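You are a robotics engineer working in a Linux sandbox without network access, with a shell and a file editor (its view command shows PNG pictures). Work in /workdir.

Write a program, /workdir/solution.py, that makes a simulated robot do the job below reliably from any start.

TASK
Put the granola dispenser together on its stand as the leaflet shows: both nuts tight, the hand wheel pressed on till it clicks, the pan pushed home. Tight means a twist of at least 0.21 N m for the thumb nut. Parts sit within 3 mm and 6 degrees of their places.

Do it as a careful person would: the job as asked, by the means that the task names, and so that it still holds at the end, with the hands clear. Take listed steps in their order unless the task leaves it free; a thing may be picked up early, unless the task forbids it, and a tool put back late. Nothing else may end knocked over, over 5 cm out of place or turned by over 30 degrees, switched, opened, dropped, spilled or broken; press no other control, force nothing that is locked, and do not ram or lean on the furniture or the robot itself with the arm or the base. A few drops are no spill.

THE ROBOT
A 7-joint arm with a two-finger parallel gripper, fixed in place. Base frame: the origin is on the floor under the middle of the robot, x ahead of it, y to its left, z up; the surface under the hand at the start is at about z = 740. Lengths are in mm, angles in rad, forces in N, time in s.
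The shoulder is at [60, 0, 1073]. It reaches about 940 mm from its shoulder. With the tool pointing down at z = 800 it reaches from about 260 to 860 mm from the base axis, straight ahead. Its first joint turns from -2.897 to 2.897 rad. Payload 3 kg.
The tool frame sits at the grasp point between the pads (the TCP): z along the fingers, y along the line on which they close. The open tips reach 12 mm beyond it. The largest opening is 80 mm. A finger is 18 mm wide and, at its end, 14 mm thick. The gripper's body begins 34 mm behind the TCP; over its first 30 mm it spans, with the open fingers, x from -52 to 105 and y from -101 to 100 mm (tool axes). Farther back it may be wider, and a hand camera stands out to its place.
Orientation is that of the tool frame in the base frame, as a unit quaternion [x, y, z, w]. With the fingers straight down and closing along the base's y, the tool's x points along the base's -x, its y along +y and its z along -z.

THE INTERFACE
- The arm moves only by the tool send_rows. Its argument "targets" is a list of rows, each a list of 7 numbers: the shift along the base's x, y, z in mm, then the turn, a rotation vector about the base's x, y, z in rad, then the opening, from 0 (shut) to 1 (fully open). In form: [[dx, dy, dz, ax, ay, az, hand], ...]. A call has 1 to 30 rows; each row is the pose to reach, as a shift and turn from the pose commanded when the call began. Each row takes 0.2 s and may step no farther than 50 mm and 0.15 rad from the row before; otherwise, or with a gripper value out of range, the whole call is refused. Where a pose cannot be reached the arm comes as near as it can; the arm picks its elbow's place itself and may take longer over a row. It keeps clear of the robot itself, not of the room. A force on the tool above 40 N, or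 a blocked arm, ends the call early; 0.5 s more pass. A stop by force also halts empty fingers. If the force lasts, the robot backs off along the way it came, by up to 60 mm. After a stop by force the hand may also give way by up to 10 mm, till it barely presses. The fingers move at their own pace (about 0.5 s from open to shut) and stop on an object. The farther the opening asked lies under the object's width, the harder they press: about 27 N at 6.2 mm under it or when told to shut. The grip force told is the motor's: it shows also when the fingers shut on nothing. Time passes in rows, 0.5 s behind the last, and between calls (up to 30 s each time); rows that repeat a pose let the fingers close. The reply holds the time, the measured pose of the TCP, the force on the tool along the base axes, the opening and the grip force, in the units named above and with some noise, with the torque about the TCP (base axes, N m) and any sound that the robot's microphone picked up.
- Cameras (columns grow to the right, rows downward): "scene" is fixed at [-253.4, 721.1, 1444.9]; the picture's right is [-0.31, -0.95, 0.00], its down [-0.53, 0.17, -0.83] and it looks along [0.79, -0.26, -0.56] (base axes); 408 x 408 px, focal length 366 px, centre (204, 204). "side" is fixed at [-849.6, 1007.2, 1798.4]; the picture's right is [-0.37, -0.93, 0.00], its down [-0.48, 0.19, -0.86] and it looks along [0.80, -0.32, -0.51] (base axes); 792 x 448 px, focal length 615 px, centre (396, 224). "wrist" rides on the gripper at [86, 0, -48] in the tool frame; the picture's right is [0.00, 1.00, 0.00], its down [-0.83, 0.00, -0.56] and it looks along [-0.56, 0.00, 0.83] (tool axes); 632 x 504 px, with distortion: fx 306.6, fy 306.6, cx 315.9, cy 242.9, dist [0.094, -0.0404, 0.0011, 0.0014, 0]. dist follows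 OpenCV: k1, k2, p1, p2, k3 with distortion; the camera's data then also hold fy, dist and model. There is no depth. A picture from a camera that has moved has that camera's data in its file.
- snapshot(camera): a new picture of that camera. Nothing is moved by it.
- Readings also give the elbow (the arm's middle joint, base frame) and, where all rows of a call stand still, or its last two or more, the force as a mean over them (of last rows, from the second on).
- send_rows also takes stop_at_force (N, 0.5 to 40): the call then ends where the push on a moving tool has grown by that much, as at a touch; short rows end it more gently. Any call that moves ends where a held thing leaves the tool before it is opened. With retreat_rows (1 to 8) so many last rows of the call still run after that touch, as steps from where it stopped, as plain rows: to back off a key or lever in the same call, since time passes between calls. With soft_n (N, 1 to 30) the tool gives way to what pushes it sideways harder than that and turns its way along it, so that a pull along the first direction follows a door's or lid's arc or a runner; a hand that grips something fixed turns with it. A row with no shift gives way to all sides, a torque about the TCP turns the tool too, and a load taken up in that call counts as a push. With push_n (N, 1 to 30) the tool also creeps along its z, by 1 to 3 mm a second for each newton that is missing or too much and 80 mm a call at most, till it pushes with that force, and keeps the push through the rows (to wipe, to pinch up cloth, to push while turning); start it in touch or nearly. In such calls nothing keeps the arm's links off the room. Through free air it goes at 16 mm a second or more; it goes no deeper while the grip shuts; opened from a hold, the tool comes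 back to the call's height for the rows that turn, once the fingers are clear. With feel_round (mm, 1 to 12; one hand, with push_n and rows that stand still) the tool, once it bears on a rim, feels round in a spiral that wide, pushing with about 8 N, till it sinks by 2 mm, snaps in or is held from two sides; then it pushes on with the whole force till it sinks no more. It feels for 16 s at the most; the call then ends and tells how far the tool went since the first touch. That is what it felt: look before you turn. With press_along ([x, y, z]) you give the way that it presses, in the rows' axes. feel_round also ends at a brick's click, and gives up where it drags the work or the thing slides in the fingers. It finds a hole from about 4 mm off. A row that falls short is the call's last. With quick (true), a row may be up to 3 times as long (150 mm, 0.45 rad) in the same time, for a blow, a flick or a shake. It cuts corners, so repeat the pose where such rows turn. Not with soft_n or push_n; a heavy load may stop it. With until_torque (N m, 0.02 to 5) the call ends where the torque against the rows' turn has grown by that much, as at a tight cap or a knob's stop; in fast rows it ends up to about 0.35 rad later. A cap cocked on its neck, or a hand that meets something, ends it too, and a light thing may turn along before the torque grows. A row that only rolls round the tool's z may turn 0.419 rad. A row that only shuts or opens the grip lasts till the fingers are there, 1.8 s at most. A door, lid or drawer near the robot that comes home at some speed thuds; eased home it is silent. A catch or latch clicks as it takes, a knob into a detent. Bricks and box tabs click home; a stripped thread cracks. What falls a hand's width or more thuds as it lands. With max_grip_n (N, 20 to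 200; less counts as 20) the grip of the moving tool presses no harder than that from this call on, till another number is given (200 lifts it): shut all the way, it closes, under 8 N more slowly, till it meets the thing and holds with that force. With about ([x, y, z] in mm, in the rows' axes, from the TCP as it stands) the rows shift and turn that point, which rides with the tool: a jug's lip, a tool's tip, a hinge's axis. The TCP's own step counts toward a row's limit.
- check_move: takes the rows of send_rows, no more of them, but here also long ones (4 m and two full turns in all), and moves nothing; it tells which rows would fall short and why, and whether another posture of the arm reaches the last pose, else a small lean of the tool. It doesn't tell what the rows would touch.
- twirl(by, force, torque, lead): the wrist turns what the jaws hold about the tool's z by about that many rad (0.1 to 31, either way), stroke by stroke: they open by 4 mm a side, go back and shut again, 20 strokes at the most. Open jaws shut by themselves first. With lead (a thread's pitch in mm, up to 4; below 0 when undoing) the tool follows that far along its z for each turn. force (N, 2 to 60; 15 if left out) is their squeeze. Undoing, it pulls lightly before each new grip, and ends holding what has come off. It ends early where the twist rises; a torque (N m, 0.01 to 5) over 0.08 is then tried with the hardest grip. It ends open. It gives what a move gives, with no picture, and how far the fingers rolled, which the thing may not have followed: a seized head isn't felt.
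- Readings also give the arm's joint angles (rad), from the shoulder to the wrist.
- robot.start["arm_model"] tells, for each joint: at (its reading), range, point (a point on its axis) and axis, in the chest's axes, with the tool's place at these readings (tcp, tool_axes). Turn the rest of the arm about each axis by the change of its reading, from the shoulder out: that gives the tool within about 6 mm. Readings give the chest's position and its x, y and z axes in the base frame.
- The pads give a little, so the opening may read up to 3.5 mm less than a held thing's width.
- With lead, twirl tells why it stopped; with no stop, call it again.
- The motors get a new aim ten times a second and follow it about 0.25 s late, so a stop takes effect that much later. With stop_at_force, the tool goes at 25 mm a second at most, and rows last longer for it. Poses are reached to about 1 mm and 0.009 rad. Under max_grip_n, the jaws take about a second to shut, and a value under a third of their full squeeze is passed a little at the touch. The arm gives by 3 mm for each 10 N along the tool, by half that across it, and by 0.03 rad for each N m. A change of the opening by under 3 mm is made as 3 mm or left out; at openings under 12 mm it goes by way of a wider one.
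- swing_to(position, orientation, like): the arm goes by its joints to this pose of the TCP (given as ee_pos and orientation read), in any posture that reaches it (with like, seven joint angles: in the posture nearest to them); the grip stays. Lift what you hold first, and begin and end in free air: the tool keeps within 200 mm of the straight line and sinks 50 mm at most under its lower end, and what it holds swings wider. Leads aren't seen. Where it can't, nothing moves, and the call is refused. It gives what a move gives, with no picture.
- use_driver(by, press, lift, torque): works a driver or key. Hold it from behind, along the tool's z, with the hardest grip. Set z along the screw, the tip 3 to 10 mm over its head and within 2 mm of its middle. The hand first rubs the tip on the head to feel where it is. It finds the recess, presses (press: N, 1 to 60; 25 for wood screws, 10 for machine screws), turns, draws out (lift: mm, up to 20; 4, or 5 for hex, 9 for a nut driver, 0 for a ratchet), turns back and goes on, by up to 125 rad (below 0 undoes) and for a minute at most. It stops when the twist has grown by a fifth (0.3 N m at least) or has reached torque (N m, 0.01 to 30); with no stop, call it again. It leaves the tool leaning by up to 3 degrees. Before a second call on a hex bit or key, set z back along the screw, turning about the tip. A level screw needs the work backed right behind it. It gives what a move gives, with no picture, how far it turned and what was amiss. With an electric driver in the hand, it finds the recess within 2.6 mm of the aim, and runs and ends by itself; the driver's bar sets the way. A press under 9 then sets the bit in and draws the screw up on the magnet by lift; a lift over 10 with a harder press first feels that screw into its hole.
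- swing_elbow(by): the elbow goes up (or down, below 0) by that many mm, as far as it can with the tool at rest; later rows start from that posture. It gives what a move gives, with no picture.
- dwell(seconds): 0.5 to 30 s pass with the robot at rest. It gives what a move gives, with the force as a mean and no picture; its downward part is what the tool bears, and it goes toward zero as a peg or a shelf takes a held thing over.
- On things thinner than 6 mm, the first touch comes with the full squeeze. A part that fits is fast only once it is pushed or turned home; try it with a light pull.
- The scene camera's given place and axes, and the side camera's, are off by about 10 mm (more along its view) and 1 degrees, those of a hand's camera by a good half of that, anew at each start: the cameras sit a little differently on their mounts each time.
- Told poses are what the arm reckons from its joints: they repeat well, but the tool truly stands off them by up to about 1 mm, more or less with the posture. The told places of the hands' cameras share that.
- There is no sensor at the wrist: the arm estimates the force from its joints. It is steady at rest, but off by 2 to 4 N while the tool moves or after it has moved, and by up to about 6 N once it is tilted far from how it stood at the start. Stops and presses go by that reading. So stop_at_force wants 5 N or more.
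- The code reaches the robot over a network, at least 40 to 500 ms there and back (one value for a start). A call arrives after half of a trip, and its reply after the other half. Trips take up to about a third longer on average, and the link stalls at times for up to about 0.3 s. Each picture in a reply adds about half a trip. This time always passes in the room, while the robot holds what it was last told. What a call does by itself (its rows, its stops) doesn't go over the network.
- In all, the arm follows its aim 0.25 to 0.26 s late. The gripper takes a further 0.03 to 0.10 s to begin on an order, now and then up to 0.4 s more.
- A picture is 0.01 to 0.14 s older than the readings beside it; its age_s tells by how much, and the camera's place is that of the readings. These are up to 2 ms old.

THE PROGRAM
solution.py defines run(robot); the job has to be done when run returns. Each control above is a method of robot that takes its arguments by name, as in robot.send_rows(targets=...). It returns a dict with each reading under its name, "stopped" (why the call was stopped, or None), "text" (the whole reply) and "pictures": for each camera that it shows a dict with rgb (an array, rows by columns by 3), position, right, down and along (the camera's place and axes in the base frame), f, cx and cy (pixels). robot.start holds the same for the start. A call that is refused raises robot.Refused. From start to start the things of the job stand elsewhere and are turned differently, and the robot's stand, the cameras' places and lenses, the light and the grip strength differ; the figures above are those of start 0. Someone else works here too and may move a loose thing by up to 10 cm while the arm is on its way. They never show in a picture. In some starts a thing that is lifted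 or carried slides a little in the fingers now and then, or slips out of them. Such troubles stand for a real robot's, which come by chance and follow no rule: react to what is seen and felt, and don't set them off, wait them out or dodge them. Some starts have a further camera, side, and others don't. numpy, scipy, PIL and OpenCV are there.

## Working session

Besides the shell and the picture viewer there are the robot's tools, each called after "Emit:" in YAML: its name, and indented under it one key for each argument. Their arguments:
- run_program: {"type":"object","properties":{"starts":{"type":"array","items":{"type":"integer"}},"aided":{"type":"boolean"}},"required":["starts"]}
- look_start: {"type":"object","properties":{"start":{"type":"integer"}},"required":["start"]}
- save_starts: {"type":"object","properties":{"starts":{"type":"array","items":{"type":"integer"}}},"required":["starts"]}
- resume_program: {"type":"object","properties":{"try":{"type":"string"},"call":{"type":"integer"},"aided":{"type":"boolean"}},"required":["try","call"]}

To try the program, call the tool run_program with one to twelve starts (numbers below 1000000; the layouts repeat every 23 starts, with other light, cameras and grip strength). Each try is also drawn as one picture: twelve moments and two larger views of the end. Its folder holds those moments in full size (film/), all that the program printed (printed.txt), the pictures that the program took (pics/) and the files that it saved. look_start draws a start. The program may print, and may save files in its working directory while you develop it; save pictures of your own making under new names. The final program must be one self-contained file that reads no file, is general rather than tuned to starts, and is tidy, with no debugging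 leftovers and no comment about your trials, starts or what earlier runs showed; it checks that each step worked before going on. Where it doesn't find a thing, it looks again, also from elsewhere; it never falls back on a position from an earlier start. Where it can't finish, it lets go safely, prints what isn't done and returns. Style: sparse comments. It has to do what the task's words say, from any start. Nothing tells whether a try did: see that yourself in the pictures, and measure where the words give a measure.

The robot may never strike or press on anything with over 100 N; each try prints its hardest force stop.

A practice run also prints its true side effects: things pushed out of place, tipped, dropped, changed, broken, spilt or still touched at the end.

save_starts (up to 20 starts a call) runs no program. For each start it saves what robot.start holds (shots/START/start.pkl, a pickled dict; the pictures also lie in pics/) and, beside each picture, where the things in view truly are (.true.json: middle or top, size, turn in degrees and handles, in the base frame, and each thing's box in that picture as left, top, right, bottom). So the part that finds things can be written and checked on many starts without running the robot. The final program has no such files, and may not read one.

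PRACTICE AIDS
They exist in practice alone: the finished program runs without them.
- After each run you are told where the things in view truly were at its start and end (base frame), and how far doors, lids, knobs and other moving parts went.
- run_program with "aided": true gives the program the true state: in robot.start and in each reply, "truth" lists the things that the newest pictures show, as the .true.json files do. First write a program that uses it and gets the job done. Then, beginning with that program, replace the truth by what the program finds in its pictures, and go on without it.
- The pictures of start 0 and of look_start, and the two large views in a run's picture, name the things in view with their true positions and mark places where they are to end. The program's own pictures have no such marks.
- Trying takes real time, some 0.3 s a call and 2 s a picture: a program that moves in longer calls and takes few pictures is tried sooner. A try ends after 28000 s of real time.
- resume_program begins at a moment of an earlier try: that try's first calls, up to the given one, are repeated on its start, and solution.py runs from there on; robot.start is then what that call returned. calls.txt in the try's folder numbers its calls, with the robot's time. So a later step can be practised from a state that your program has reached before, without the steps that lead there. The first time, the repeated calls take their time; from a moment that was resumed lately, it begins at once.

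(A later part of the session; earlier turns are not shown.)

```bash
cd /workdir && ls -la . src tmp runs && cat src/a_head.py src/b_solid.py
```

```text
.:
total 60
drwxr-xr-x  8 agent agent  4096 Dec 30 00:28 .
drwxr-xr-x 22 root  root   4096 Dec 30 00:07 ..
drwxr-xr-x  2 agent agent  4096 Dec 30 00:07 pics
drwxr-xr-x 18 agent agent  4096 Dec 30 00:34 runs
drwxr-xr-x 28 agent agent  4096 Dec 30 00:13 shots
-rw-r--r--  1 agent agent 25738 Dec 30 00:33 solution.py
drwxr-xr-x  2 agent agent  4096 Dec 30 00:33 src
drwxr-xr-x  3 agent agent  4096 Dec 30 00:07 start0
drwxr-xr-x  2 agent agent  4096 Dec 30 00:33 tmp

runs:
total 72
drwxr-xr-x 18 agent agent 4096 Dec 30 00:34 .
drwxr-xr-x  8 agent agent 4096 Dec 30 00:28 ..
drwxr-xr-x  3 agent agent 4096 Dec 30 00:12 002_start1
drwxr-xr-x  4 agent agent 4096 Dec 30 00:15 004_start1
drwxr-xr-x  4 agent agent 4096 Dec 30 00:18 005_start1
drwxr-xr-x  4 agent agent 4096 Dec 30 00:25 006_start6
drwxr-xr-x  4 agent agent 4096 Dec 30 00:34 007_start0
drwxr-xr-x  4 agent agent 4096 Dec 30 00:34 007_start10
drwxr-xr-x  4 agent agent 4096 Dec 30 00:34 007_start13
drwxr-xr-x  4 agent agent 4096 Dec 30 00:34 007_start16
drwxr-xr-x  4 agent agent 4096 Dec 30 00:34 007_start17
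drwxr-xr-x  4 agent agent 4096 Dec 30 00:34 007_start2
drwxr-xr-x  4 agent agent 4096 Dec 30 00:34 007_start21
drwxr-xr-x  4 agent agent 4096 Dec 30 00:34 007_start22
drwxr-xr-x  4 agent agent 4096 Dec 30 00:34 007_start3
drwxr-xr-x  4 agent agent 4096 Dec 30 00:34 007_start5
drwxr-xr-x  4 agent agent 4096 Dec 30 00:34 007_start6
drwxr-xr-x  4 agent agent 4096 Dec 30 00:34 007_start7

src:
total 40
drwxr-xr-x 2 agent agent 4096 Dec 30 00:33 .
drwxr-xr-x 8 agent agent 4096 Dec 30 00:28 ..
-rw-r--r-- 1 agent agent 1290 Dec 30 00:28 a_head.py
-rw-r--r-- 1 agent agent 7697 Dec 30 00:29 b_solid.py
-rw-r--r-- 1 agent agent 3932 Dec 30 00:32 c_parts.py
-rw-r--r-- 1 agent agent 2872 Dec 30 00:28 d_view.py
-rw-r--r-- 1 agent agent 5910 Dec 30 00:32 f_arm.py
-rw-r--r-- 1 agent agent 3269 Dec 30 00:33 g_move.py

tmp:
total 11292
drwxr-xr-x 2 agent agent    4096 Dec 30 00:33 .
drwxr-xr-x 8 agent agent    4096 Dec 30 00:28 ..
-rw-r--r-- 1 agent agent 1449160 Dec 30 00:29 a.png
-rw-r--r-- 1 agent agent  741407 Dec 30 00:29 b.png
-rw-r--r-- 1 agent agent    2556 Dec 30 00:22 lib0.py
-rw-r--r-- 1 agent agent     663 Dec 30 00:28 m1.py
-rw-r--r-- 1 agent agent    1722 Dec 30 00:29 m2.py
-rw-r--r-- 1 agent agent 3319019 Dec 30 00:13 m_scene.png
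-rw-r--r-- 1 agent agent 3100773 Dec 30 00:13 m_side.png
-rw-r--r-- 1 agent agent 2873454 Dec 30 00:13 m_wrist.png
-rw-r--r-- 1 agent agent    5258 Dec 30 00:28 measure.py
-rw-r--r-- 1 agent agent    3475 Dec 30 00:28 models_p.py
-rw-r--r-- 1 agent agent     543 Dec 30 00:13 mont.py
-rw-r--r-- 1 agent agent     768 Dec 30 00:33 run_survey.py
-rw-r--r-- 1 agent agent     633 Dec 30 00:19 show.py
-rw-r--r-- 1 agent agent    5388 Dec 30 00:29 state.json
-rw-r--r-- 1 agent agent     986 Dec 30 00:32 t1.py
-rw-r--r-- 1 agent agent     563 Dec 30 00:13 tab.py
-rw-r--r-- 1 agent agent     762 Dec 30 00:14 tri.py
"""Assembles the granola dispenser in the order of its leaflet. Lengths are in mm."""
import cv2
import numpy as np
from scipy import ndimage
from scipy.spatial.transform import Rotation

TABLE = 740.0
X, Y, Z = np.eye(3)


# ---------------------------------------------------------------- frames

def unit(v):
    v = np.asarray(v, float)
    return v / np.maximum(np.linalg.norm(v, axis=-1, keepdims=True), 1e-12)


def shift(x=0.0, y=0.0, z=0.0):
    T = np.eye(4)
    T[:3, 3] = x, y, z
    return T


def turn(vector):
    T = np.eye(4)
    T[:3, :3] = cv2.Rodrigues(np.asarray(vector, float))[0]
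    return T


def nudge(six):
    return shift(*six[:3]) @ turn(six[3:6])


def level(x, y, z, yaw):
    return shift(x, y, z) @ turn(Z * yaw)


def inv(T):
    I = np.eye(4)
    I[:3, :3] = T[:3, :3].T
    I[:3, 3] = -T[:3, :3].T @ T[:3, 3]
    return I


def apply(T, points):
    return np.asarray(points, float) @ T[:3, :3].T + T[:3, 3]


def rotvec(T):
    return Rotation.from_matrix(T[:3, :3]).as_rotvec()


def yaw_of(T):
    return np.arctan2(T[1, 0], T[0, 0])


def wrap(angle):
    return (angle + np.pi) % (2 * np.pi) - np.pi


def gap(A, B):
    """Distance and angle between two poses."""
    return np.linalg.norm(A[:3, 3] - B[:3, 3]), np.linalg.norm(rotvec(inv(A) @ B))


# ---------------------------------------------------------------- solids

def line_points(a, b, step):
    n = max(1, int(np.linalg.norm(b - a) / step + 0.37))
    points = a + (np.arange(n)[:, None] + 0.5) / n * (b - a)
    return points, np.tile(unit(b - a), (n, 1))


def circle_points(r, z, step):
    n = max(12, int(2 * np.pi * r / step))
    a = np.arange(n) * 2 * np.pi / n
    return np.c_[r * np.cos(a), r * np.sin(a), np.full(n, z)], np.c_[-np.sin(a), np.cos(a), np.zeros(n)]


class Box:
    drawn = False

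    def __init__(self, xs, ys, zs, colour, frame=np.eye(4)):
        self.lo, self.hi = np.sort(np.array([xs, ys, zs], float)).T
        self.colour, self.frame, self.lines = colour, frame, {}

    def edges(self, eye, step):
        if step not in self.lines:
            self.lines[step] = []
            for k in range(3):
                for u in (self.lo, self.hi):
                    for v in (self.lo, self.hi):
                        a = self.lo.copy()
                        a[k - 1], a[k - 2] = u[k - 1], v[k - 2]
                        b = a.copy()
                        b[k] = self.hi[k]
                        self.lines[step].append(line_points(a, b, step))
        return self.lines[step]

    def cast(self, eye, rays):
        rays = np.where(np.abs(rays) < 1e-9, 1e-9, rays)
        a, b = (self.lo - eye) / rays, (self.hi - eye) / rays
        near = np.minimum(a, b)
        t = near.max(1)
        t[(t > np.maximum(a, b).min(1)) | (t < 0)] = np.inf
        return t, np.eye(3)[near.argmax(1)]

    def distance(self, points):
        out = np.maximum(self.lo - points, points - self.hi)
        return np.linalg.norm(np.maximum(out, 0), axis=1) + np.minimum(out.max(1), 0)


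class Lathe:
    """A profile of (radius, z) turned about z."""
    drawn = False

    def __init__(self, profile, colour, frame=np.eye(4)):
        self.profile, self.colour, self.frame = np.array(profile, float), colour, frame
        self.lo = np.array([-1, -1, 0]) * self.profile[:, 0].max() + Z * self.profile[:, 1].min()
        self.hi = np.array([1, 1, 0]) * self.profile[:, 0].max() + Z * self.profile[:, 1].max()

    def segments(self):
        return zip(self.profile[:-1], self.profile[1:])

    def edges(self, eye, step):
        found = [circle_points(r, z, step) for r, z in self.profile if r > 0]
        for (r0, z0), (r1, z1) in self.segments():
            if abs(z1 - z0) > 2:
                c = (r0 + (r1 - r0) / (z1 - z0) * (eye[2] - z0)) / max(np.hypot(*eye[:2]), 1e-6)
                for side in (-1, 1) if abs(c) < 1 else ():
                    a = np.arctan2(eye[1], eye[0]) + side * np.arccos(c)
                    out = np.array([np.cos(a), np.sin(a), 0])
                    found.append(line_points(out * r0 + Z * z0, out * r1 + Z * z1, step))
        return found

    def cast(self, eye, rays):
        best, normal = np.full(len(rays), np.inf), np.zeros((len(rays), 3))
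        with np.errstate(all='ignore'):
            for (r0, z0), (r1, z1) in self.segments():
                if abs(z1 - z0) < 0.1:
                    roots = [(z0 - eye[2]) / rays[:, 2]]
                else:
                    slope = (r1 - r0) / (z1 - z0)
                    r = r0 + slope * (eye[2] - z0)
                    a = rays[:, 0] ** 2 + rays[:, 1] ** 2 - (slope * rays[:, 2]) ** 2
                    b = rays[:, :2] @ eye[:2] - r * slope * rays[:, 2]
                    root = np.sqrt(b * b - a * (eye[:2] @ eye[:2] - r * r))
                    roots = [(-b - root) / a, (-b + root) / a]
                for t in roots:
                    p = eye + t[:, None] * rays
                    r = np.hypot(p[:, 0], p[:, 1])
                    if len(roots) == 1:
                        hit = (r - r0) * (r - r1) <= 0
                    else:
                        hit = (p[:, 2] - z0) * (p[:, 2] - z1) <= 0
                    hit &= (t > 0) & (t < best)
                    best[hit] = t[hit]
                    normal[hit] = unit(np.c_[p[hit, :2] / r[hit, None] * (z1 - z0), np.full(hit.sum(), r0 - r1)])
        return best, normal

    def distance(self, points):
        p = np.c_[np.hypot(points[:, 0], points[:, 1]), points[:, 2]]
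        best, inside = np.full(len(p), np.inf), np.zeros(len(p), bool)
        for a, b in self.segments():
            t = np.clip((p - a) @ (b - a) / ((b - a) @ (b - a)), 0, 1)
            best = np.minimum(best, np.linalg.norm(p - a - t[:, None] * (b - a), axis=1))
            if a[1] != b[1]:
                r = a[0] + (p[:, 1] - a[1]) * (b[0] - a[0]) / (b[1] - a[1])
                inside ^= ((a[1] > p[:, 1]) != (b[1] > p[:, 1])) & (p[:, 0] < r)
        return np.where(inside, -best, best)


class Hole:
    """The rim of a bore: an edge that hides nothing."""
    drawn = True

    def __init__(self, x, y, z, r):
        self.r, self.frame = r, shift(x, y, z)

    def edges(self, eye, step):
        return [circle_points(self.r, 0, step)]


def rod(r, z0, z1, colour, frame=np.eye(4)):
    return Lathe([(0, z0), (r, z0), (r, z1), (0, z1)], colour, frame)


def walls(xs, ys, zs, thick, colour):
    return [Box((xs[0], xs[0] + thick), ys, zs, colour), Box((xs[1] - thick, xs[1]), ys, zs, colour),
            Box(xs, (ys[0], ys[0] + thick), zs, colour), Box(xs, (ys[1] - thick, ys[1]), zs, colour)]


def cast(things, eye, rays):
    """Depth, normal and colour where the rays first meet one of the (solids, pose) pairs."""
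    depth, normal = np.full(len(rays), np.inf), np.zeros((len(rays), 3))
    colour = np.full(len(rays), 'table', dtype='U8')
    for solids, T in things:
        for solid in solids:
            if solid.drawn:
                continue
            F = T @ solid.frame
            to_middle = apply(F, (solid.lo + solid.hi) / 2) - eye
            near = np.flatnonzero(to_middle @ to_middle - (rays @ to_middle) ** 2
                                  < np.sum((solid.hi - solid.lo) ** 2) / 4 + 1)
            if len(near):
                t, n = solid.cast(apply(inv(F), eye), rays[near] @ F[:3, :3])
                hit = t < depth[near]
                depth[near[hit]], normal[near[hit]], colour[near[hit]] = t[hit], n[hit] @ F[:3, :3].T, solid.colour
    return depth, normal, colour


def edge_points(solids, eye, step):
    points, tangents, drawn = [], [], []
    for solid in solids:
        for p, t in solid.edges(apply(inv(solid.frame), eye), step):
            points.append(apply(solid.frame, p))
            tangents.append(t @ solid.frame[:3, :3].T)
            drawn.append(np.full(len(p), solid.drawn))
    return np.vstack(points), np.vstack(tangents), np.concatenate(drawn)


def visible_edges(solids, eye, step, others=()):
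    """Points and tangents of the edges seen from the eye; all in the frame of the solids."""
    points, tangents, drawn = edge_points(solids, eye, step)
    own, n = [(solids, np.eye(4))], len(points)
    reach = np.linalg.norm(points - eye, axis=1)
    across = unit(np.cross(tangents, points - eye))
    rays = unit(np.vstack([points, points + 0.3 * across, points - 0.3 * across]) - eye)
    depth, normal, _ = cast(own, eye, rays)
    depth, normal = np.minimum(depth, 1e5).reshape(3, n), normal.reshape(3, n, 3)
    sharp = (np.abs(depth[1] - depth[2]) > 3) | (np.abs(np.sum(normal[1] * normal[2], 1)) < 0.85)
    keep = (depth[0] > reach - 1) & (depth[1:].min(0) > reach - 7) & (sharp | drawn)
    keep &= np.abs(np.sum(tangents * rays[:n], 1)) < 0.97
    keep = np.flatnonzero(keep)
    for side in (-1.5, 1.5) if others else ():
        hidden = cast(others, eye, unit(points[keep] + side * across[keep] - eye))[0] < reach[keep] - 2
        keep = keep[~hidden]
    return points[keep], tangents[keep], keep
```

```bash
cd /workdir && cat src/c_parts.py src/d_view.py
```

```text
# ---------------------------------------------------------------- the parts
# Each frame lies under the part's middle; the stand's x points to its right, its y to its back.

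BASE_TOP, SHELF_TOP, STUD_X, STUD_TOP = 7.5, 114.4, 64.0, 183.0
SLOT_X, SLOT_Y, SLOT_TOP, COLUMN_Y = -89.0, -62.0, 23.5, 54.0
PADDLE_AXIS, SHAFT_END = 21.0, 52.0


def both(a):
    return -a, a


def stand_solids():
    solids = [Box((-123.6, 94.3), (-75.3, 77.3), (0, BASE_TOP), 'grey'),
              Box(both(79.9), (-32.5, 71.7), (104.7, SHELF_TOP), 'grey'), Hole(0, 0, SHELF_TOP, 19.8),
              Box(both(44.6), (COLUMN_Y, 71.5), (BASE_TOP, 104.7), 'orange')]
    solids += walls((SLOT_X - 29.7, SLOT_X + 29.7), (SLOT_Y - 6.3, SLOT_Y + 6.3), (BASE_TOP, SLOT_TOP), 3.85, 'black')
    for k in (-1, 1):
        solids += [rod(3.9, SHELF_TOP, STUD_TOP, 'steel', shift(k * STUD_X)),
                   Box((k * 46, k * 50.8), (-49.1, COLUMN_Y), (BASE_TOP, 13.9), 'black')]
    return solids


def housing_solids():
    solids = []
    for k in (-1, 1):
        wall = (k * 25.6, k * 29)
        solids += [Box((k * 26.1, k * 29.4), both(29), (0, 44), 'white'), Box(both(29.4), wall, (0, 30.2), 'white'),
                   Box((6.8, 29.4), wall, (0, 44), 'white'), Box((-6.8, -29.4), wall, (0, 44), 'white'),
                   Box((k * 53.8, k * 74.4), both(10.3), (0, 44), 'white'), Hole(k * STUD_X, 0, 44, 4.8),
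                   Box((k * 29.4, k * 53.8), both(4), (0, 19), 'white')]
    return solids


def cover_solids():
    solids = [Box(both(29.3), both(29), (0, 23.1), 'white'), Hole(0, 0, 23.1, 18.7),
              Lathe([(28.8, 23.1), (28.8, 40), (24.4, 40), (24.4, 23.1), (28.8, 23.1)], 'white')]
    for k in (-1, 1):
        solids += [Box((k * 29.3, k * 74.8), both(9.9), (0, 7.6), 'white'), Hole(k * STUD_X, 0, 7.6, 4.8)]
    return solids


def paddle_solids():
    axis = shift(z=PADDLE_AXIS) @ turn(X * np.pi / 2)
    return [rod(6, -31, SHAFT_END, 'steel', axis), rod(8.7, -23.7, 23.7, 'red', axis)] + [
        Box(both(23.2), both(1.3), both(23.7), 'red', axis @ turn(Z * k * np.pi / 3)) for k in range(3)]


def tube(profile, colour):
    return [Lathe(profile + profile[:1], colour)]


SOLIDS = {
    'stand': stand_solids(),
    'leaflet': [Box(both(202), (0, 3), (0, 294), 'white', turn(X * -0.49))],
    'spout': tube([(15.8, 0), (18.5, 0), (18.5, 26.8), (24, 26.8), (24, 40), (21.3, 40), (15.8, 26.8)], 'steel'),
    'housing': housing_solids(),
    'paddle': paddle_solids(),
    'cover': cover_solids(),
    'nut': tube([(4.3, 0), (13.6, 0), (13.6, 15), (4.3, 15)], 'steel'),
    'wheel': [Lathe([(0, 0), (10.9, 0), (10.9, 9.5), (18.3, 9.5), (18.3, 21), (16.4, 23.5), (0, 25.5)], 'black')],
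    'collar': tube([(21, 0), (22.5, 0), (22.5, 13.8), (28, 13.8), (28, 23), (21, 23)], 'green'),
    'hopper': [Lathe([(19.4, 0), (19.4, 21.3), (52, 47.8), (52, 111.8), (51.9, 111.8), (51.9, 47.9),
                      (19.3, 21.4), (19.3, 0), (19.4, 0)], 'clear'), Hole(0, 0, 111.8, 52)],
    'drainer': [Box(both(42), both(42), (0, 22.2), 'wood')],
    'lid': [Lathe([(0, 0), (46.3, 0), (46.3, 7.6), (54, 7.6), (54, 10.8), (10.9, 15.4), (0, 15.4)], 'black'),
            rod(10.9, 15.4, 32, 'orange')],
    'tag': [Box(both(25), both(1.8), (0, 40), 'yellow')],
    'block': [Box(both(35), both(18), (0, 13.2), 'wood')],
    'pan': walls(both(45), both(50), (0, 13), 2.5, 'steel') + [
        Box(both(45), both(50), (0, 2), 'steel'), Box(both(13), (-69.6, -50), (2.2, 14.5), 'black')],
}


def finger_solids(opening):
    """The fingers in the tool's frame, a little oversize."""
    solids = []
    for k in (-1, 1):
        at = shift(y=k * opening / 2)
        solids += [Box(both(9.5), (0, k * 15), (-6, 12), 'hand', at),
                   Box(both(11), (k * 4, k * 16), (-44, 0), 'hand', at @ shift(z=-3) @ turn(X * k * 0.36)),
                   Box(both(11), (0, k * 27), (-45, -28), 'hand', at)]
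    return solids


# ---------------------------------------------------------------- pictures

def camera_pose(picture):
    T = shift(*picture['position'])
    u, _, v = np.linalg.svd(np.array([picture['right'], picture['down'], picture['along']], float).T)
    T[:3, :3] = u @ v
    return T


class View:
    """A picture of the hand camera, with the camera's told pose."""

    def __init__(self, picture, opening=80.0):
        self.rgb = picture['rgb']
        self.image = self.rgb.astype(np.float32)
        self.told, self.opening = camera_pose(picture), opening
        self.focal = np.array([picture['f'], picture.get('fy', picture['f'])])
        self.centre = np.array([picture['cx'], picture['cy']])
        self.dist = np.array(picture.get('dist', np.zeros(5)), float)

    def project(self, points):
        """Pixels of points given in the camera's frame."""
        z = np.maximum(points[..., 2], 1.0)
        x, y = np.clip(points[..., 0] / z, -1.4, 1.4), np.clip(points[..., 1] / z, -1.2, 1.2)
        k1, k2, p1, p2, k3 = self.dist
        r2 = x * x + y * y
        radial = 1 + r2 * (k1 + r2 * (k2 + r2 * k3))
        uv = np.stack([x * radial + 2 * p1 * x * y + p2 * (r2 + 2 * x * x),
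                       y * radial + p1 * (r2 + 2 * y * y) + 2 * p2 * x * y], -1)
        return uv * self.focal + self.centre - 0.5

    def inside(self, uv, margin=6):
        return np.all((uv > margin) & (uv < np.array(self.rgb.shape[1::-1]) - 1 - margin), -1)

    def normals(self, points, tangents):
        uv = self.project(points)
        along = unit(self.project(points + 0.2 * tangents) - uv)
        return uv, np.stack([-along[..., 1], along[..., 0]], -1)

    def find_edges(self, uv, normal, reach):
        """Offset along each normal to the likeliest edge, and that edge's strength."""
        s = np.arange(-reach - 3, reach + 3.1, 0.5)
        along = np.c_[normal[:, 1], -normal[:, 0]]
        profile = 0
        for k in (-1.5, 0, 1.5):
            at = ((uv + k * along)[:, None] + s[:, None] * normal[:, None]).astype(np.float32)
            profile = profile + cv2.remap(self.image, at[..., 0], at[..., 1], cv2.INTER_CUBIC,
                                          borderMode=cv2.BORDER_REPLICATE) / 3
        slope = ndimage.gaussian_filter1d(profile, 1.3, axis=1, order=1, mode='nearest') * 2
        g = np.linalg.norm(slope, axis=2) / (profile.mean((1, 2))[:, None] + 60) * 160
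        peak = (g[:, 1:-1] >= g[:, :-2]) & (g[:, 1:-1] > g[:, 2:]) & (np.abs(s[1:-1]) <= reach)
        merit = peak * np.minimum(g[:, 1:-1], 12 + 0.2 * g[:, 1:-1]) * np.exp(-(s[1:-1] / reach) ** 2 * 1.5)
        i, rows = merit.argmax(1) + 1, np.arange(len(uv))
        a, b, c = g[rows, i - 1], g[rows, i], g[rows, i + 1]
        offset = s[i] + 0.25 * np.clip((a - c) / np.minimum(a - 2 * b + c, -1e-6), -1, 1)
        return offset, np.where(merit.max(1) > 0, b, 0)
```

```bash
cd /workdir && cat src/f_arm.py src/g_move.py; cat tmp/run_survey.py; cat tmp/measure.py
```

```text
# ---------------------------------------------------------------- the arm's geometry

def tool(point, heading, tilt=0.0):
    """A tool pose: the hand camera looks along the heading and the fingers lean that way by tilt."""
    return shift(*point) @ turn(Z * heading) @ turn(Y * (np.pi - tilt))


def back(T, distance):
    return T @ shift(z=-distance)


def raised(T, height):
    return shift(z=height) @ T


def skin(xs, ys, zs, r, step=11):
    """Balls of radius r that line a box."""
    axes = [np.linspace(a + r, b - r, max(2, int((b - a - 2 * r) / step + 1.8))) for a, b in (xs, ys, zs)]
    grid = np.stack(np.meshgrid(*axes, indexing='ij'), -1)
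    shell = np.ones(grid.shape[:3], bool)
    shell[1:-1, 1:-1, 1:-1] = False
    return np.c_[grid[shell], np.full(shell.sum(), r)]


def hand_balls():
    camera = skin(both(13), both(13), (-28, 0), 4)
    camera[:, :3] = apply(shift(86, 0, -48) @ turn(Y * -0.596), camera[:, :3])
    balls = [skin(both(21), both(102), (-64, -34), 6), skin(both(27), both(100), (-100, -64), 12, 18),
             skin((-52, -20), both(19), (-88, -36), 5), camera]
    balls.append([(x, 0, -92 + (x - 25) * 0.42, 9) for x in range(30, 90, 10)])
    balls.append([(30 * np.cos(a), 30 * np.sin(a), -112, 15) for a in np.arange(12) * np.pi / 6])
    balls.append([(0, 0, z, 46) for z in range(-140, -240, -22)] + [(0, -62, -120, 28), (0, 60, -100, 15)])
    return np.vstack(balls)


def finger_balls(opening):
    balls = [(x, opening / 2 + y, z, 3) for x in (-6, 0, 6) for y in (3, 11) for z in (9, 3, -3)]
    balls += [(x, opening / 2 + y, z, 5) for x in (-5.5, 5.5) for y, z in ((13, -11), (16, -19), (20, -27))]
    balls = np.array(balls, float)
    return np.vstack([balls, balls * [1, -1, 1, 1]])


HAND = hand_balls()


class Kinematics:
    def __init__(self, start):
        model = start['arm_model']
        chest = shift(*start['chest position'])
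        chest[:3, :3] = np.array(start['chest axes']).T
        self.zero = np.array(model['at'])
        self.low, self.high = np.array(model['range']).T + [[0.04], [-0.04]]
        self.points, self.axes = apply(chest, model['point']), unit(model['axis']) @ chest[:3, :3].T
        self.home = shift(*model['tcp'])
        self.home[:3, :3] = Rotation.from_matrix(np.array(model['tool_axes']).T).as_matrix()
        self.home = chest @ self.home
        self.shoulder = self.points[0]

    def forward(self, q):
        """The tool's pose, and each joint's point and axis."""
        T, points, axes = np.eye(4), np.empty((7, 3)), np.empty((7, 3))
        for i in range(7):
            points[i], axes[i] = T[:3, :3] @ self.points[i] + T[:3, 3], T[:3, :3] @ self.axes[i]
            step = turn(self.axes[i] * (q[i] - self.zero[i]))
            step[:3, 3] = self.points[i] - step[:3, :3] @ self.points[i]
            T = T @ step
        return T @ self.home, points, axes

    def azimuth(self, point):
        return np.arctan2(point[1] - self.shoulder[1], point[0] - self.shoulder[0])

    def around(self, azimuth, radius, z):
        return np.array([self.shoulder[0] + radius * np.cos(azimuth), self.shoulder[1] + radius * np.sin(azimuth), z])

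    def stretch(self, T):
        """The least distance from shoulder to wrist for this tool pose."""
        flange = T[:3, 3] - 207 * T[:3, 2] - self.shoulder
        along = flange @ T[:3, 2]
        return np.hypot(along, np.linalg.norm(flange - along * T[:3, 2]) - 88)

    def within_reach(self, T, limit=700):
        inward = -unit(np.r_[T[:2, 3] - self.shoulder[:2], 0])
        for _ in range(12):
            T = shift(*inward * max(0, self.stretch(T) - limit)) @ T
        return T

    def solve(self, T, seed=None):
        """Joint angles for a pose, elbow up unless a seed is given; None if there are none."""
        if self.stretch(T) > 718:
            return None
        if seed is None:
            azimuth = self.azimuth(T[:3, 3] - 207 * T[:3, 2])
            roll = wrap(azimuth - np.arctan2(-T[0, 1], T[1, 1]) + 0.785) - 0.785
            seed = np.array([azimuth, 0.4, 0, 1.8, 0, 0.9, roll])
        q = np.array(seed, float)
        for _ in range(80):
            now, points, axes = self.forward(q)
            error = np.r_[(T[:3, 3] - now[:3, 3]) / 300, cv2.Rodrigues(T[:3, :3] @ now[:3, :3].T)[0][:, 0]]
            if np.abs(error).max() < 5e-4:
                return q
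            J = np.vstack([np.cross(axes, now[:3, 3] - points).T / 300, axes.T]) * [1, 1, 0.25, 1, 1, 1, 1]
            step = J.T @ np.linalg.solve(J @ J.T + 2e-4 * np.eye(6), error) * [1, 1, 0.25, 1, 1, 1, 1]
            q = np.clip(q + step / max(1, np.abs(step).max() / 0.3), self.low, self.high)
        return None

    def balls(self, q, on_tool):
        T, points, axes = self.forward(q)
        wrist, elbow, flange = points[4], points[3], T[:3, 3] - 207 * T[:3, 2]
        links = [wrist, (wrist + flange) / 2] + [wrist + k * (elbow - wrist) for k in (0.6, 0.75, 0.9, 1)]
        links += [wrist + 72 * axes[5] + k * (elbow - wrist) for k in (0, 0.15, 0.3, 0.45)]
        return np.vstack([np.c_[apply(T, on_tool[:, :3]), on_tool[:, 3]], np.c_[links, np.full(len(links), 58)]])


def clearance(balls, things, limit=60.0):
    """The least distance from the balls to the table and to the (solids, pose) pairs."""
    least = min(limit, (balls[:, 2] - balls[:, 3]).min() - TABLE)
    low = balls[balls[:, 2] - balls[:, 3] < TABLE + 340 + limit]
    for solids, T in things:
        close = low[np.linalg.norm(low[:, :2] - T[:2, 3], axis=1) < 360]
        for solid in solids:
            if solid.drawn or not len(close):
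                continue
            local = apply(inv(T @ solid.frame), close[:, :3])
            near = np.maximum(solid.lo - local, local - solid.hi).max(1) - close[:, 3] < least
            if near.any():
                least = min(least, (solid.distance(local[near]) - close[near, 3]).min())
    return least


# ---------------------------------------------------------------- moving

class Failed(Exception):
    """A step that didn't work."""


def blend(A, B, k):
    T = turn(rotvec(B @ inv(A)) * k) @ A
    T[:3, 3] = A[:3, 3] + (B[:3, 3] - A[:3, 3]) * k
    return T


def paced(poses, step, swing):
    """Resamples a run of poses into rows that speed up and slow down gently."""
    lengths = [max(d / step, a / swing) for d, a in map(gap, poses[:-1], poses[1:])]
    marks = np.r_[0, np.cumsum(np.maximum(lengths, 1e-6))]
    n = int(marks[-1] + 2.9) if marks[-1] > 0.4 else 1
    speed = np.minimum(1, (np.minimum(np.arange(n), np.arange(n)[::-1]) + 1) / 3)
    rows = []
    for s in np.cumsum(speed) / speed.sum() * marks[-1]:
        i = min(np.searchsorted(marks, s), len(poses) - 1)
        rows.append(blend(poses[i - 1], poses[i], (s - marks[i - 1]) / (marks[i] - marks[i - 1])))
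    return rows


class Arm:
    def __init__(self, robot):
        self.robot, self.kin = robot, Kinematics(robot.start)
        self.grip, self.heard = 1.0, ''
        self.note(robot.start)
        self.mount = inv(self.pose) @ camera_pose(robot.start['pictures']['wrist'])

    def note(self, reply):
        self.reply = reply
        self.pose = shift(*reply['ee_pos'])
        self.pose[:3, :3] = Rotation.from_quat(reply['orientation']).as_matrix()
        self.joints, self.opening = np.array(reply['joint angles']), reply['opening']
        self.force = np.array(reply.get('mean force', reply['contact_force']))
        return reply

    def send(self, poses, **options):
        """Runs through the poses; False if the arm was stopped or fell short."""
        base = self.pose
        for first in range(0, len(poses), 30):
            part = poses[first:first + 30]
            rows = [[*map(float, T[:3, 3] - base[:3, 3]), *map(float, rotvec(T @ inv(base))), float(self.grip)]
                    for T in part]
            reply = self.note(self.robot.send_rows(targets=rows, **options))
            base = part[-1]
            if reply['stopped'] or ('out of reach' in reply['text'] and gap(self.pose, base)[0] > 3):
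                return False
        return True

    def line(self, T, step=25.0, rest=1, **options):
        return self.send(paced([self.pose, T], step, 0.1) + [T] * rest, **options)

    def settle(self, T):
        """Takes out what is left of the arm's following error."""
        for _ in range(3):
            distance, angle = gap(self.pose, T)
            if distance < 0.25 and angle < 0.004:
                break
            self.line(T, step=5, rest=2)

    def set_opening(self, opening, **options):
        self.grip = float(np.clip(opening / 80, 0, 1))
        self.send([self.pose] * 4, **options)

    def take_posture(self, joints):
        T = self.pose
        try:
            self.note(self.robot.swing_to(position=T[:3, 3].tolist(), like=[float(a) for a in joints],
                                          orientation=Rotation.from_matrix(T[:3, :3]).as_quat().tolist()))
        except self.robot.Refused:
            pass

    def snapshot(self):
        view = View(self.robot.snapshot(camera='wrist')['pictures']['wrist'], self.opening)
        view.tool = self.pose = view.told @ inv(self.mount)
        return view

def run(robot):
    import pickle
    a=Arm(robot);K=a.kin
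    p=robot.start['pictures']['scene'];h=p['position']+p['along']*(740-p['position'][2])/p['along'][2]
    az=K.azimuth(h);out=[]
    for d in (0,-0.45,0.45):
        T=tool(K.around(az+d,500,1090),az+d,-0.15);q=K.solve(T)
        ok=a.send(paced([K.forward(a.joints+(q-a.joints)*k)[0] for k in np.linspace(0,1,20)],40,0.13)+[T])
        print(ok,gap(a.pose,T),(a.joints-q).round(2),a.reply['time'])
        a.take_posture(q)
        print('  ',gap(a.pose,T),(a.joints-q).round(2),a.reply['time'])
        a.settle(T);print('  ',gap(a.pose,T),a.reply['time'])
        r=robot.snapshot(camera='wrist');out.append((r['pictures']['wrist'],r.get('truth')))
    pickle.dump((out,a.mount),open('survey.pkl','wb'))
import pickle,sys,os,json
exec(open('tmp/models_p.py').read())
r=np.radians
P={'A':dict(dir='runs/005_start1',stand=(638,400,r(-45.5)),housing=(305,485,r(-54)),cover=(356,621,r(-30)),paddle=(495,552,r(-65)),spout=(459,342,0),collar=(642,224,0),knob=(671,100,0),nut=(725,45,0),lid=(923,214,0),hopper=(830,411,r(-75)),pan=(500,705,r(45)),tag=(620,575,r(-26))),
   'B':dict(dir='runs/006_start6',stand=(733,32,r(-91)),housing=(611,345,r(-117)),cover=(732,358,r(-93)),paddle=(746,232,r(-89)),spout=(560,102,0),collar=(513,-53,0),knob=(631,-201,0),nut=(514,-246,0),lid=(797,-316,0),hopper=(867,-159,r(-80)),pan=(832,405,0),tag=(841,242,r(-87)))}
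V={'A':dict(stand='stand0 stand1 stand2',housing='housing0 housing1 housing2',cover='cover0 cover1 cover2',paddle='paddle0 paddle1 paddle2',spout='spout0 spout1 spout2',knob='knob0 knob1 knob2',nut='nut0 nut1 nut2',pan='pan0 pan1 pan2 cover0',tag='tag0 tag1 leaf5',collar='collar1 collar2'),
   'B':dict(stand='stand0 stand1 stand2 stand3 stand4 stand5 stand6 base0 base1',spout='spout0 spout1',collar='collar0 collar1 collar2',knob='knob0 knob1',lid='lid0 lid1 lid2 lid3',hopper='hopper0 hopper1 hopper2 hopper3',pan='pan0 pan2 pan3',tag='tag0 tag1 paddle0',paddle='paddle0 paddle1')}
views={}
def view(run,n):
    if (run,n) not in views: views[run,n]=View(pickle.load(open(f"{P[run]['dir']}/{n}.pkl",'rb'))['pic'])
    return views[run,n]
S={}
for run in P:
    for i in range(6): S[f'{run}.c{i}']=0.
    for n in V[run]:
        for k,v in zip('xyw',P[run][n]): S[f'{run}.{n}.{k}']=float(v)
for n,d in DIM.items():
    for k,v in d.items(): S[f'{n}.{k}']=float(v)
S0=dict(S)
if os.path.exists('tmp/state.json'): S.update(json.load(open('tmp/state.json')))
def model(n,S): return globals()[n](D({k:S[f'{n}.{k}'] for k in DIM[n]}))
def m2c(run,n,v,S): return inv(v.told@nudge([S[f'{run}.c{i}'] for i in range(6)]))@level(S[f'{run}.{n}.x'],S[f'{run}.{n}.y'],TABLE,S[f'{run}.{n}.w'])
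FING=[Box((-14,14),(k*36,k*70),(-60,14),'x') for k in(-1,1)]
MOUNT=np.eye(4);MOUNT[:3]=np.array([[0,1,0],[-.8276,0,-.5613],[-.5613,0,.8276],[86,0,-48]]).T
def solve(names,free,reaches,step=3,sig=3):
    for reach in reaches:
        keys=[k for k in S if free(k)]; idx={k:i for i,k in enumerate(keys)}
        Js,rs,ws=[],[],[];stat={}
        for n in names:
            M=model(n,S)
            Ms={k:model(n,{**S,k:S[k]+1e-4}) for k in keys if k.startswith(n+'.')}
            for run in V:
                for vn in V[run].get(n,'').split():
                    v=view(run,vn);T=m2c(run,n,v,S);eye=inv(T)[:3,3]
                    p,t,keep=visible_edges(M,eye,step,[(FING,inv(T)@inv(MOUNT))])
                    nall=len(edge_points(M,eye,step)[0])
                    uv,nr=v.normals(apply(T,p),t@T[:3,:3].T); ok=v.inside(uv); p,uv,nr,keep=p[ok],uv[ok],nr[ok],keep[ok]
                    if len(p)<5: continue
                    off,g=v.find_edges(uv,nr,reach)
                    J=np.zeros((len(p),len(keys)))
                    for k in keys:
                        if k in Ms:
                            q=edge_points(Ms[k],eye,step)[0]
                            if len(q)!=nall: continue
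                            u=v.project(apply(T,q[keep]))
                        elif k.startswith(run+'.c') and len(k)==4 or k.startswith(f'{run}.{n}.'): u=v.project(apply(m2c(run,n,v,{**S,k:S[k]+1e-4}),p))
                        else: continue
                        J[:,idx[k]]=np.sum((u-uv)*nr,1)/1e-4
                    Js.append(J);rs.append(off);ws.append(np.clip((g-1.5)/6,0,1))
                    stat.setdefault(n,[]).append(round(float(np.mean((np.abs(off)<0.8)&(g>2.5))),2))
        J,res,w=np.vstack(Js),np.concatenate(rs),np.concatenate(ws)
        pr=np.array([ (1/5 if k[-1] in '012' else 1/0.012) if len(k)==4 and k[1:3]=='.c' else (1/0.1 if k.endswith('.w') else 1/sig) for k in keys])
        d0=np.array([S0[k]-S[k] for k in keys]);dx=np.zeros(len(keys))
        for it in range(8):
            W=w/(1+((res-J@dx)/(reach/4))**2)
            dx=np.linalg.solve(J.T@(J*W[:,None])+np.diag(pr**2),J.T@(W*res)+pr**2*d0)
        for k,d in zip(keys,dx): S[k]+=d
    return stat
def draw(items,h=110,sc=2,cols=4,out='tmp/a.png'):
    ims=[]
    for run,n,vn in items:
        v=view(run,vn);T=m2c(run,n,v,S);p,t,_=visible_edges(model(n,S),inv(T)[:3,3],2.5)
        uv=v.project(apply(T,p)); c=np.clip((uv.min(0)+uv.max(0))/2,h,[632-h,504-h]).astype(int)
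        im=cv2.resize(v.rgb[c[1]-h:c[1]+h,c[0]-h:c[0]+h,::-1],None,fx=sc,fy=sc,interpolation=cv2.INTER_CUBIC)
        for u in (uv-c+h+0.5)*sc: im[int(np.clip(u[1],0,len(im)-1)),int(np.clip(u[0],0,len(im)-1))]=(255,0,255); cv2.circle(im,(int(u[0]),int(u[1])),1,(255,0,255),-1)
        ims.append(im[::-1,::-1].copy())
    while len(ims)%cols: ims.append(ims[0]*0)
    cv2.imwrite(out,np.vstack([np.hstack(ims[i:i+cols]) for i in range(0,len(ims),cols)]))
def save(): json.dump(S,open('tmp/state.json','w'))
def show(names):
    for run in V: print(run,[round(S[f'{run}.c{i}'],4) for i in range(6)],{n:[round(S[f'{run}.{n}.x'],1),round(S[f'{run}.{n}.y'],1),round(float(np.degrees(S[f'{run}.{n}.w'])),1)] for n in names if n in V[run]})
    for n in names: print(n,{k:round(float(S[f'{n}.{k}']),2) for k in DIM[n]})
cal=lambda k: len(k)==4 and k[1:3]=='.c'
```

```bash
cd /workdir && cat > tmp/v1.py <<'E'
import pickle,cv2,numpy as np
ims=[]
for s in (0,2,3,5):
    o,m=pickle.load(open(f'runs/007_start{s}/survey.pkl','rb'))
    ims.append(np.hstack([o[i][0]['rgb'][::-1,::-1,::-1] for i in (2,0,1)]))
cv2.imwrite('tmp/a.png',np.vstack(ims))
E
python tmp/v1.py; cat shots/0/pics/*wrist*.true.json | head -c 1500
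```

```text
{"time_s": 0.0, "things": [{"name": "steel spout", "centre": [435.0, 398.0, 760.0], "size": [48.0, 48.0, 40.0], "yaw": -26.0, "tilt": 0, "foot_top_z": [740.0, 780.0], "box": [532, 151, 595, 198]}, {"name": "wheel housing", "centre": [292.0, 566.0, 762.0], "size": [150.0, 58.0, 44.0], "yaw": -76.0, "tilt": 0, "foot_top_z": [740.0, 784.0]}, {"name": "housing cover", "centre": [421.0, 612.0, 760.0], "size": [150.0, 58.0, 40.0], "yaw": -34.0, "tilt": 0, "foot_top_z": [740.0, 780.0]}, {"name": "paddle wheel", "centre": [531.0, 539.0, 761.0], "size": [47.0, 42.0, 84.0], "yaw": -32.0, "tilt": 90, "foot_top_z": [740.0, 782.0], "box": [610, 220, 648, 261]}, {"name": "sealing collar", "centre": [629.0, 232.0, 751.0], "size": [56.0, 56.0, 23.0], "yaw": -15.0, "tilt": 0, "foot_top_z": [740.0, 763.0], "box": [377, 271, 415, 305]}, {"name": "clear hopper", "centre": [782.0, 279.0, 799.0], "size": [104.0, 104.0, 112.0], "yaw": -37.0, "tilt": 0, "foot_top_z": [743.0, 855.0], "box": [384, 343, 461, 423]}, {"name": "hopper lid", "centre": [887.0, 162.0, 756.0], "size": [108.0, 108.0, 32.0], "yaw": -46.0, "tilt": 0, "foot_top_z": [740.0, 772.0], "box": [318, 362, 371, 396]}, {"name": "spill pan", "centre": [474.0, 717.0, 748.0], "size": [90.0, 120.0, 16.0], "yaw": 51.0, "tilt": 0, "foot_top_z": [740.0, 756.0]}, {"name": "granola name tag", "centre": [610.0, 590.0, 764.0], "size": [50.0, 4.0, 40.0], "yaw": -32.0, "tilt": 0, "foot_top_z": [744.0, 784.0], "box": [620, 272, 648, 304]}, {"name": "th
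```

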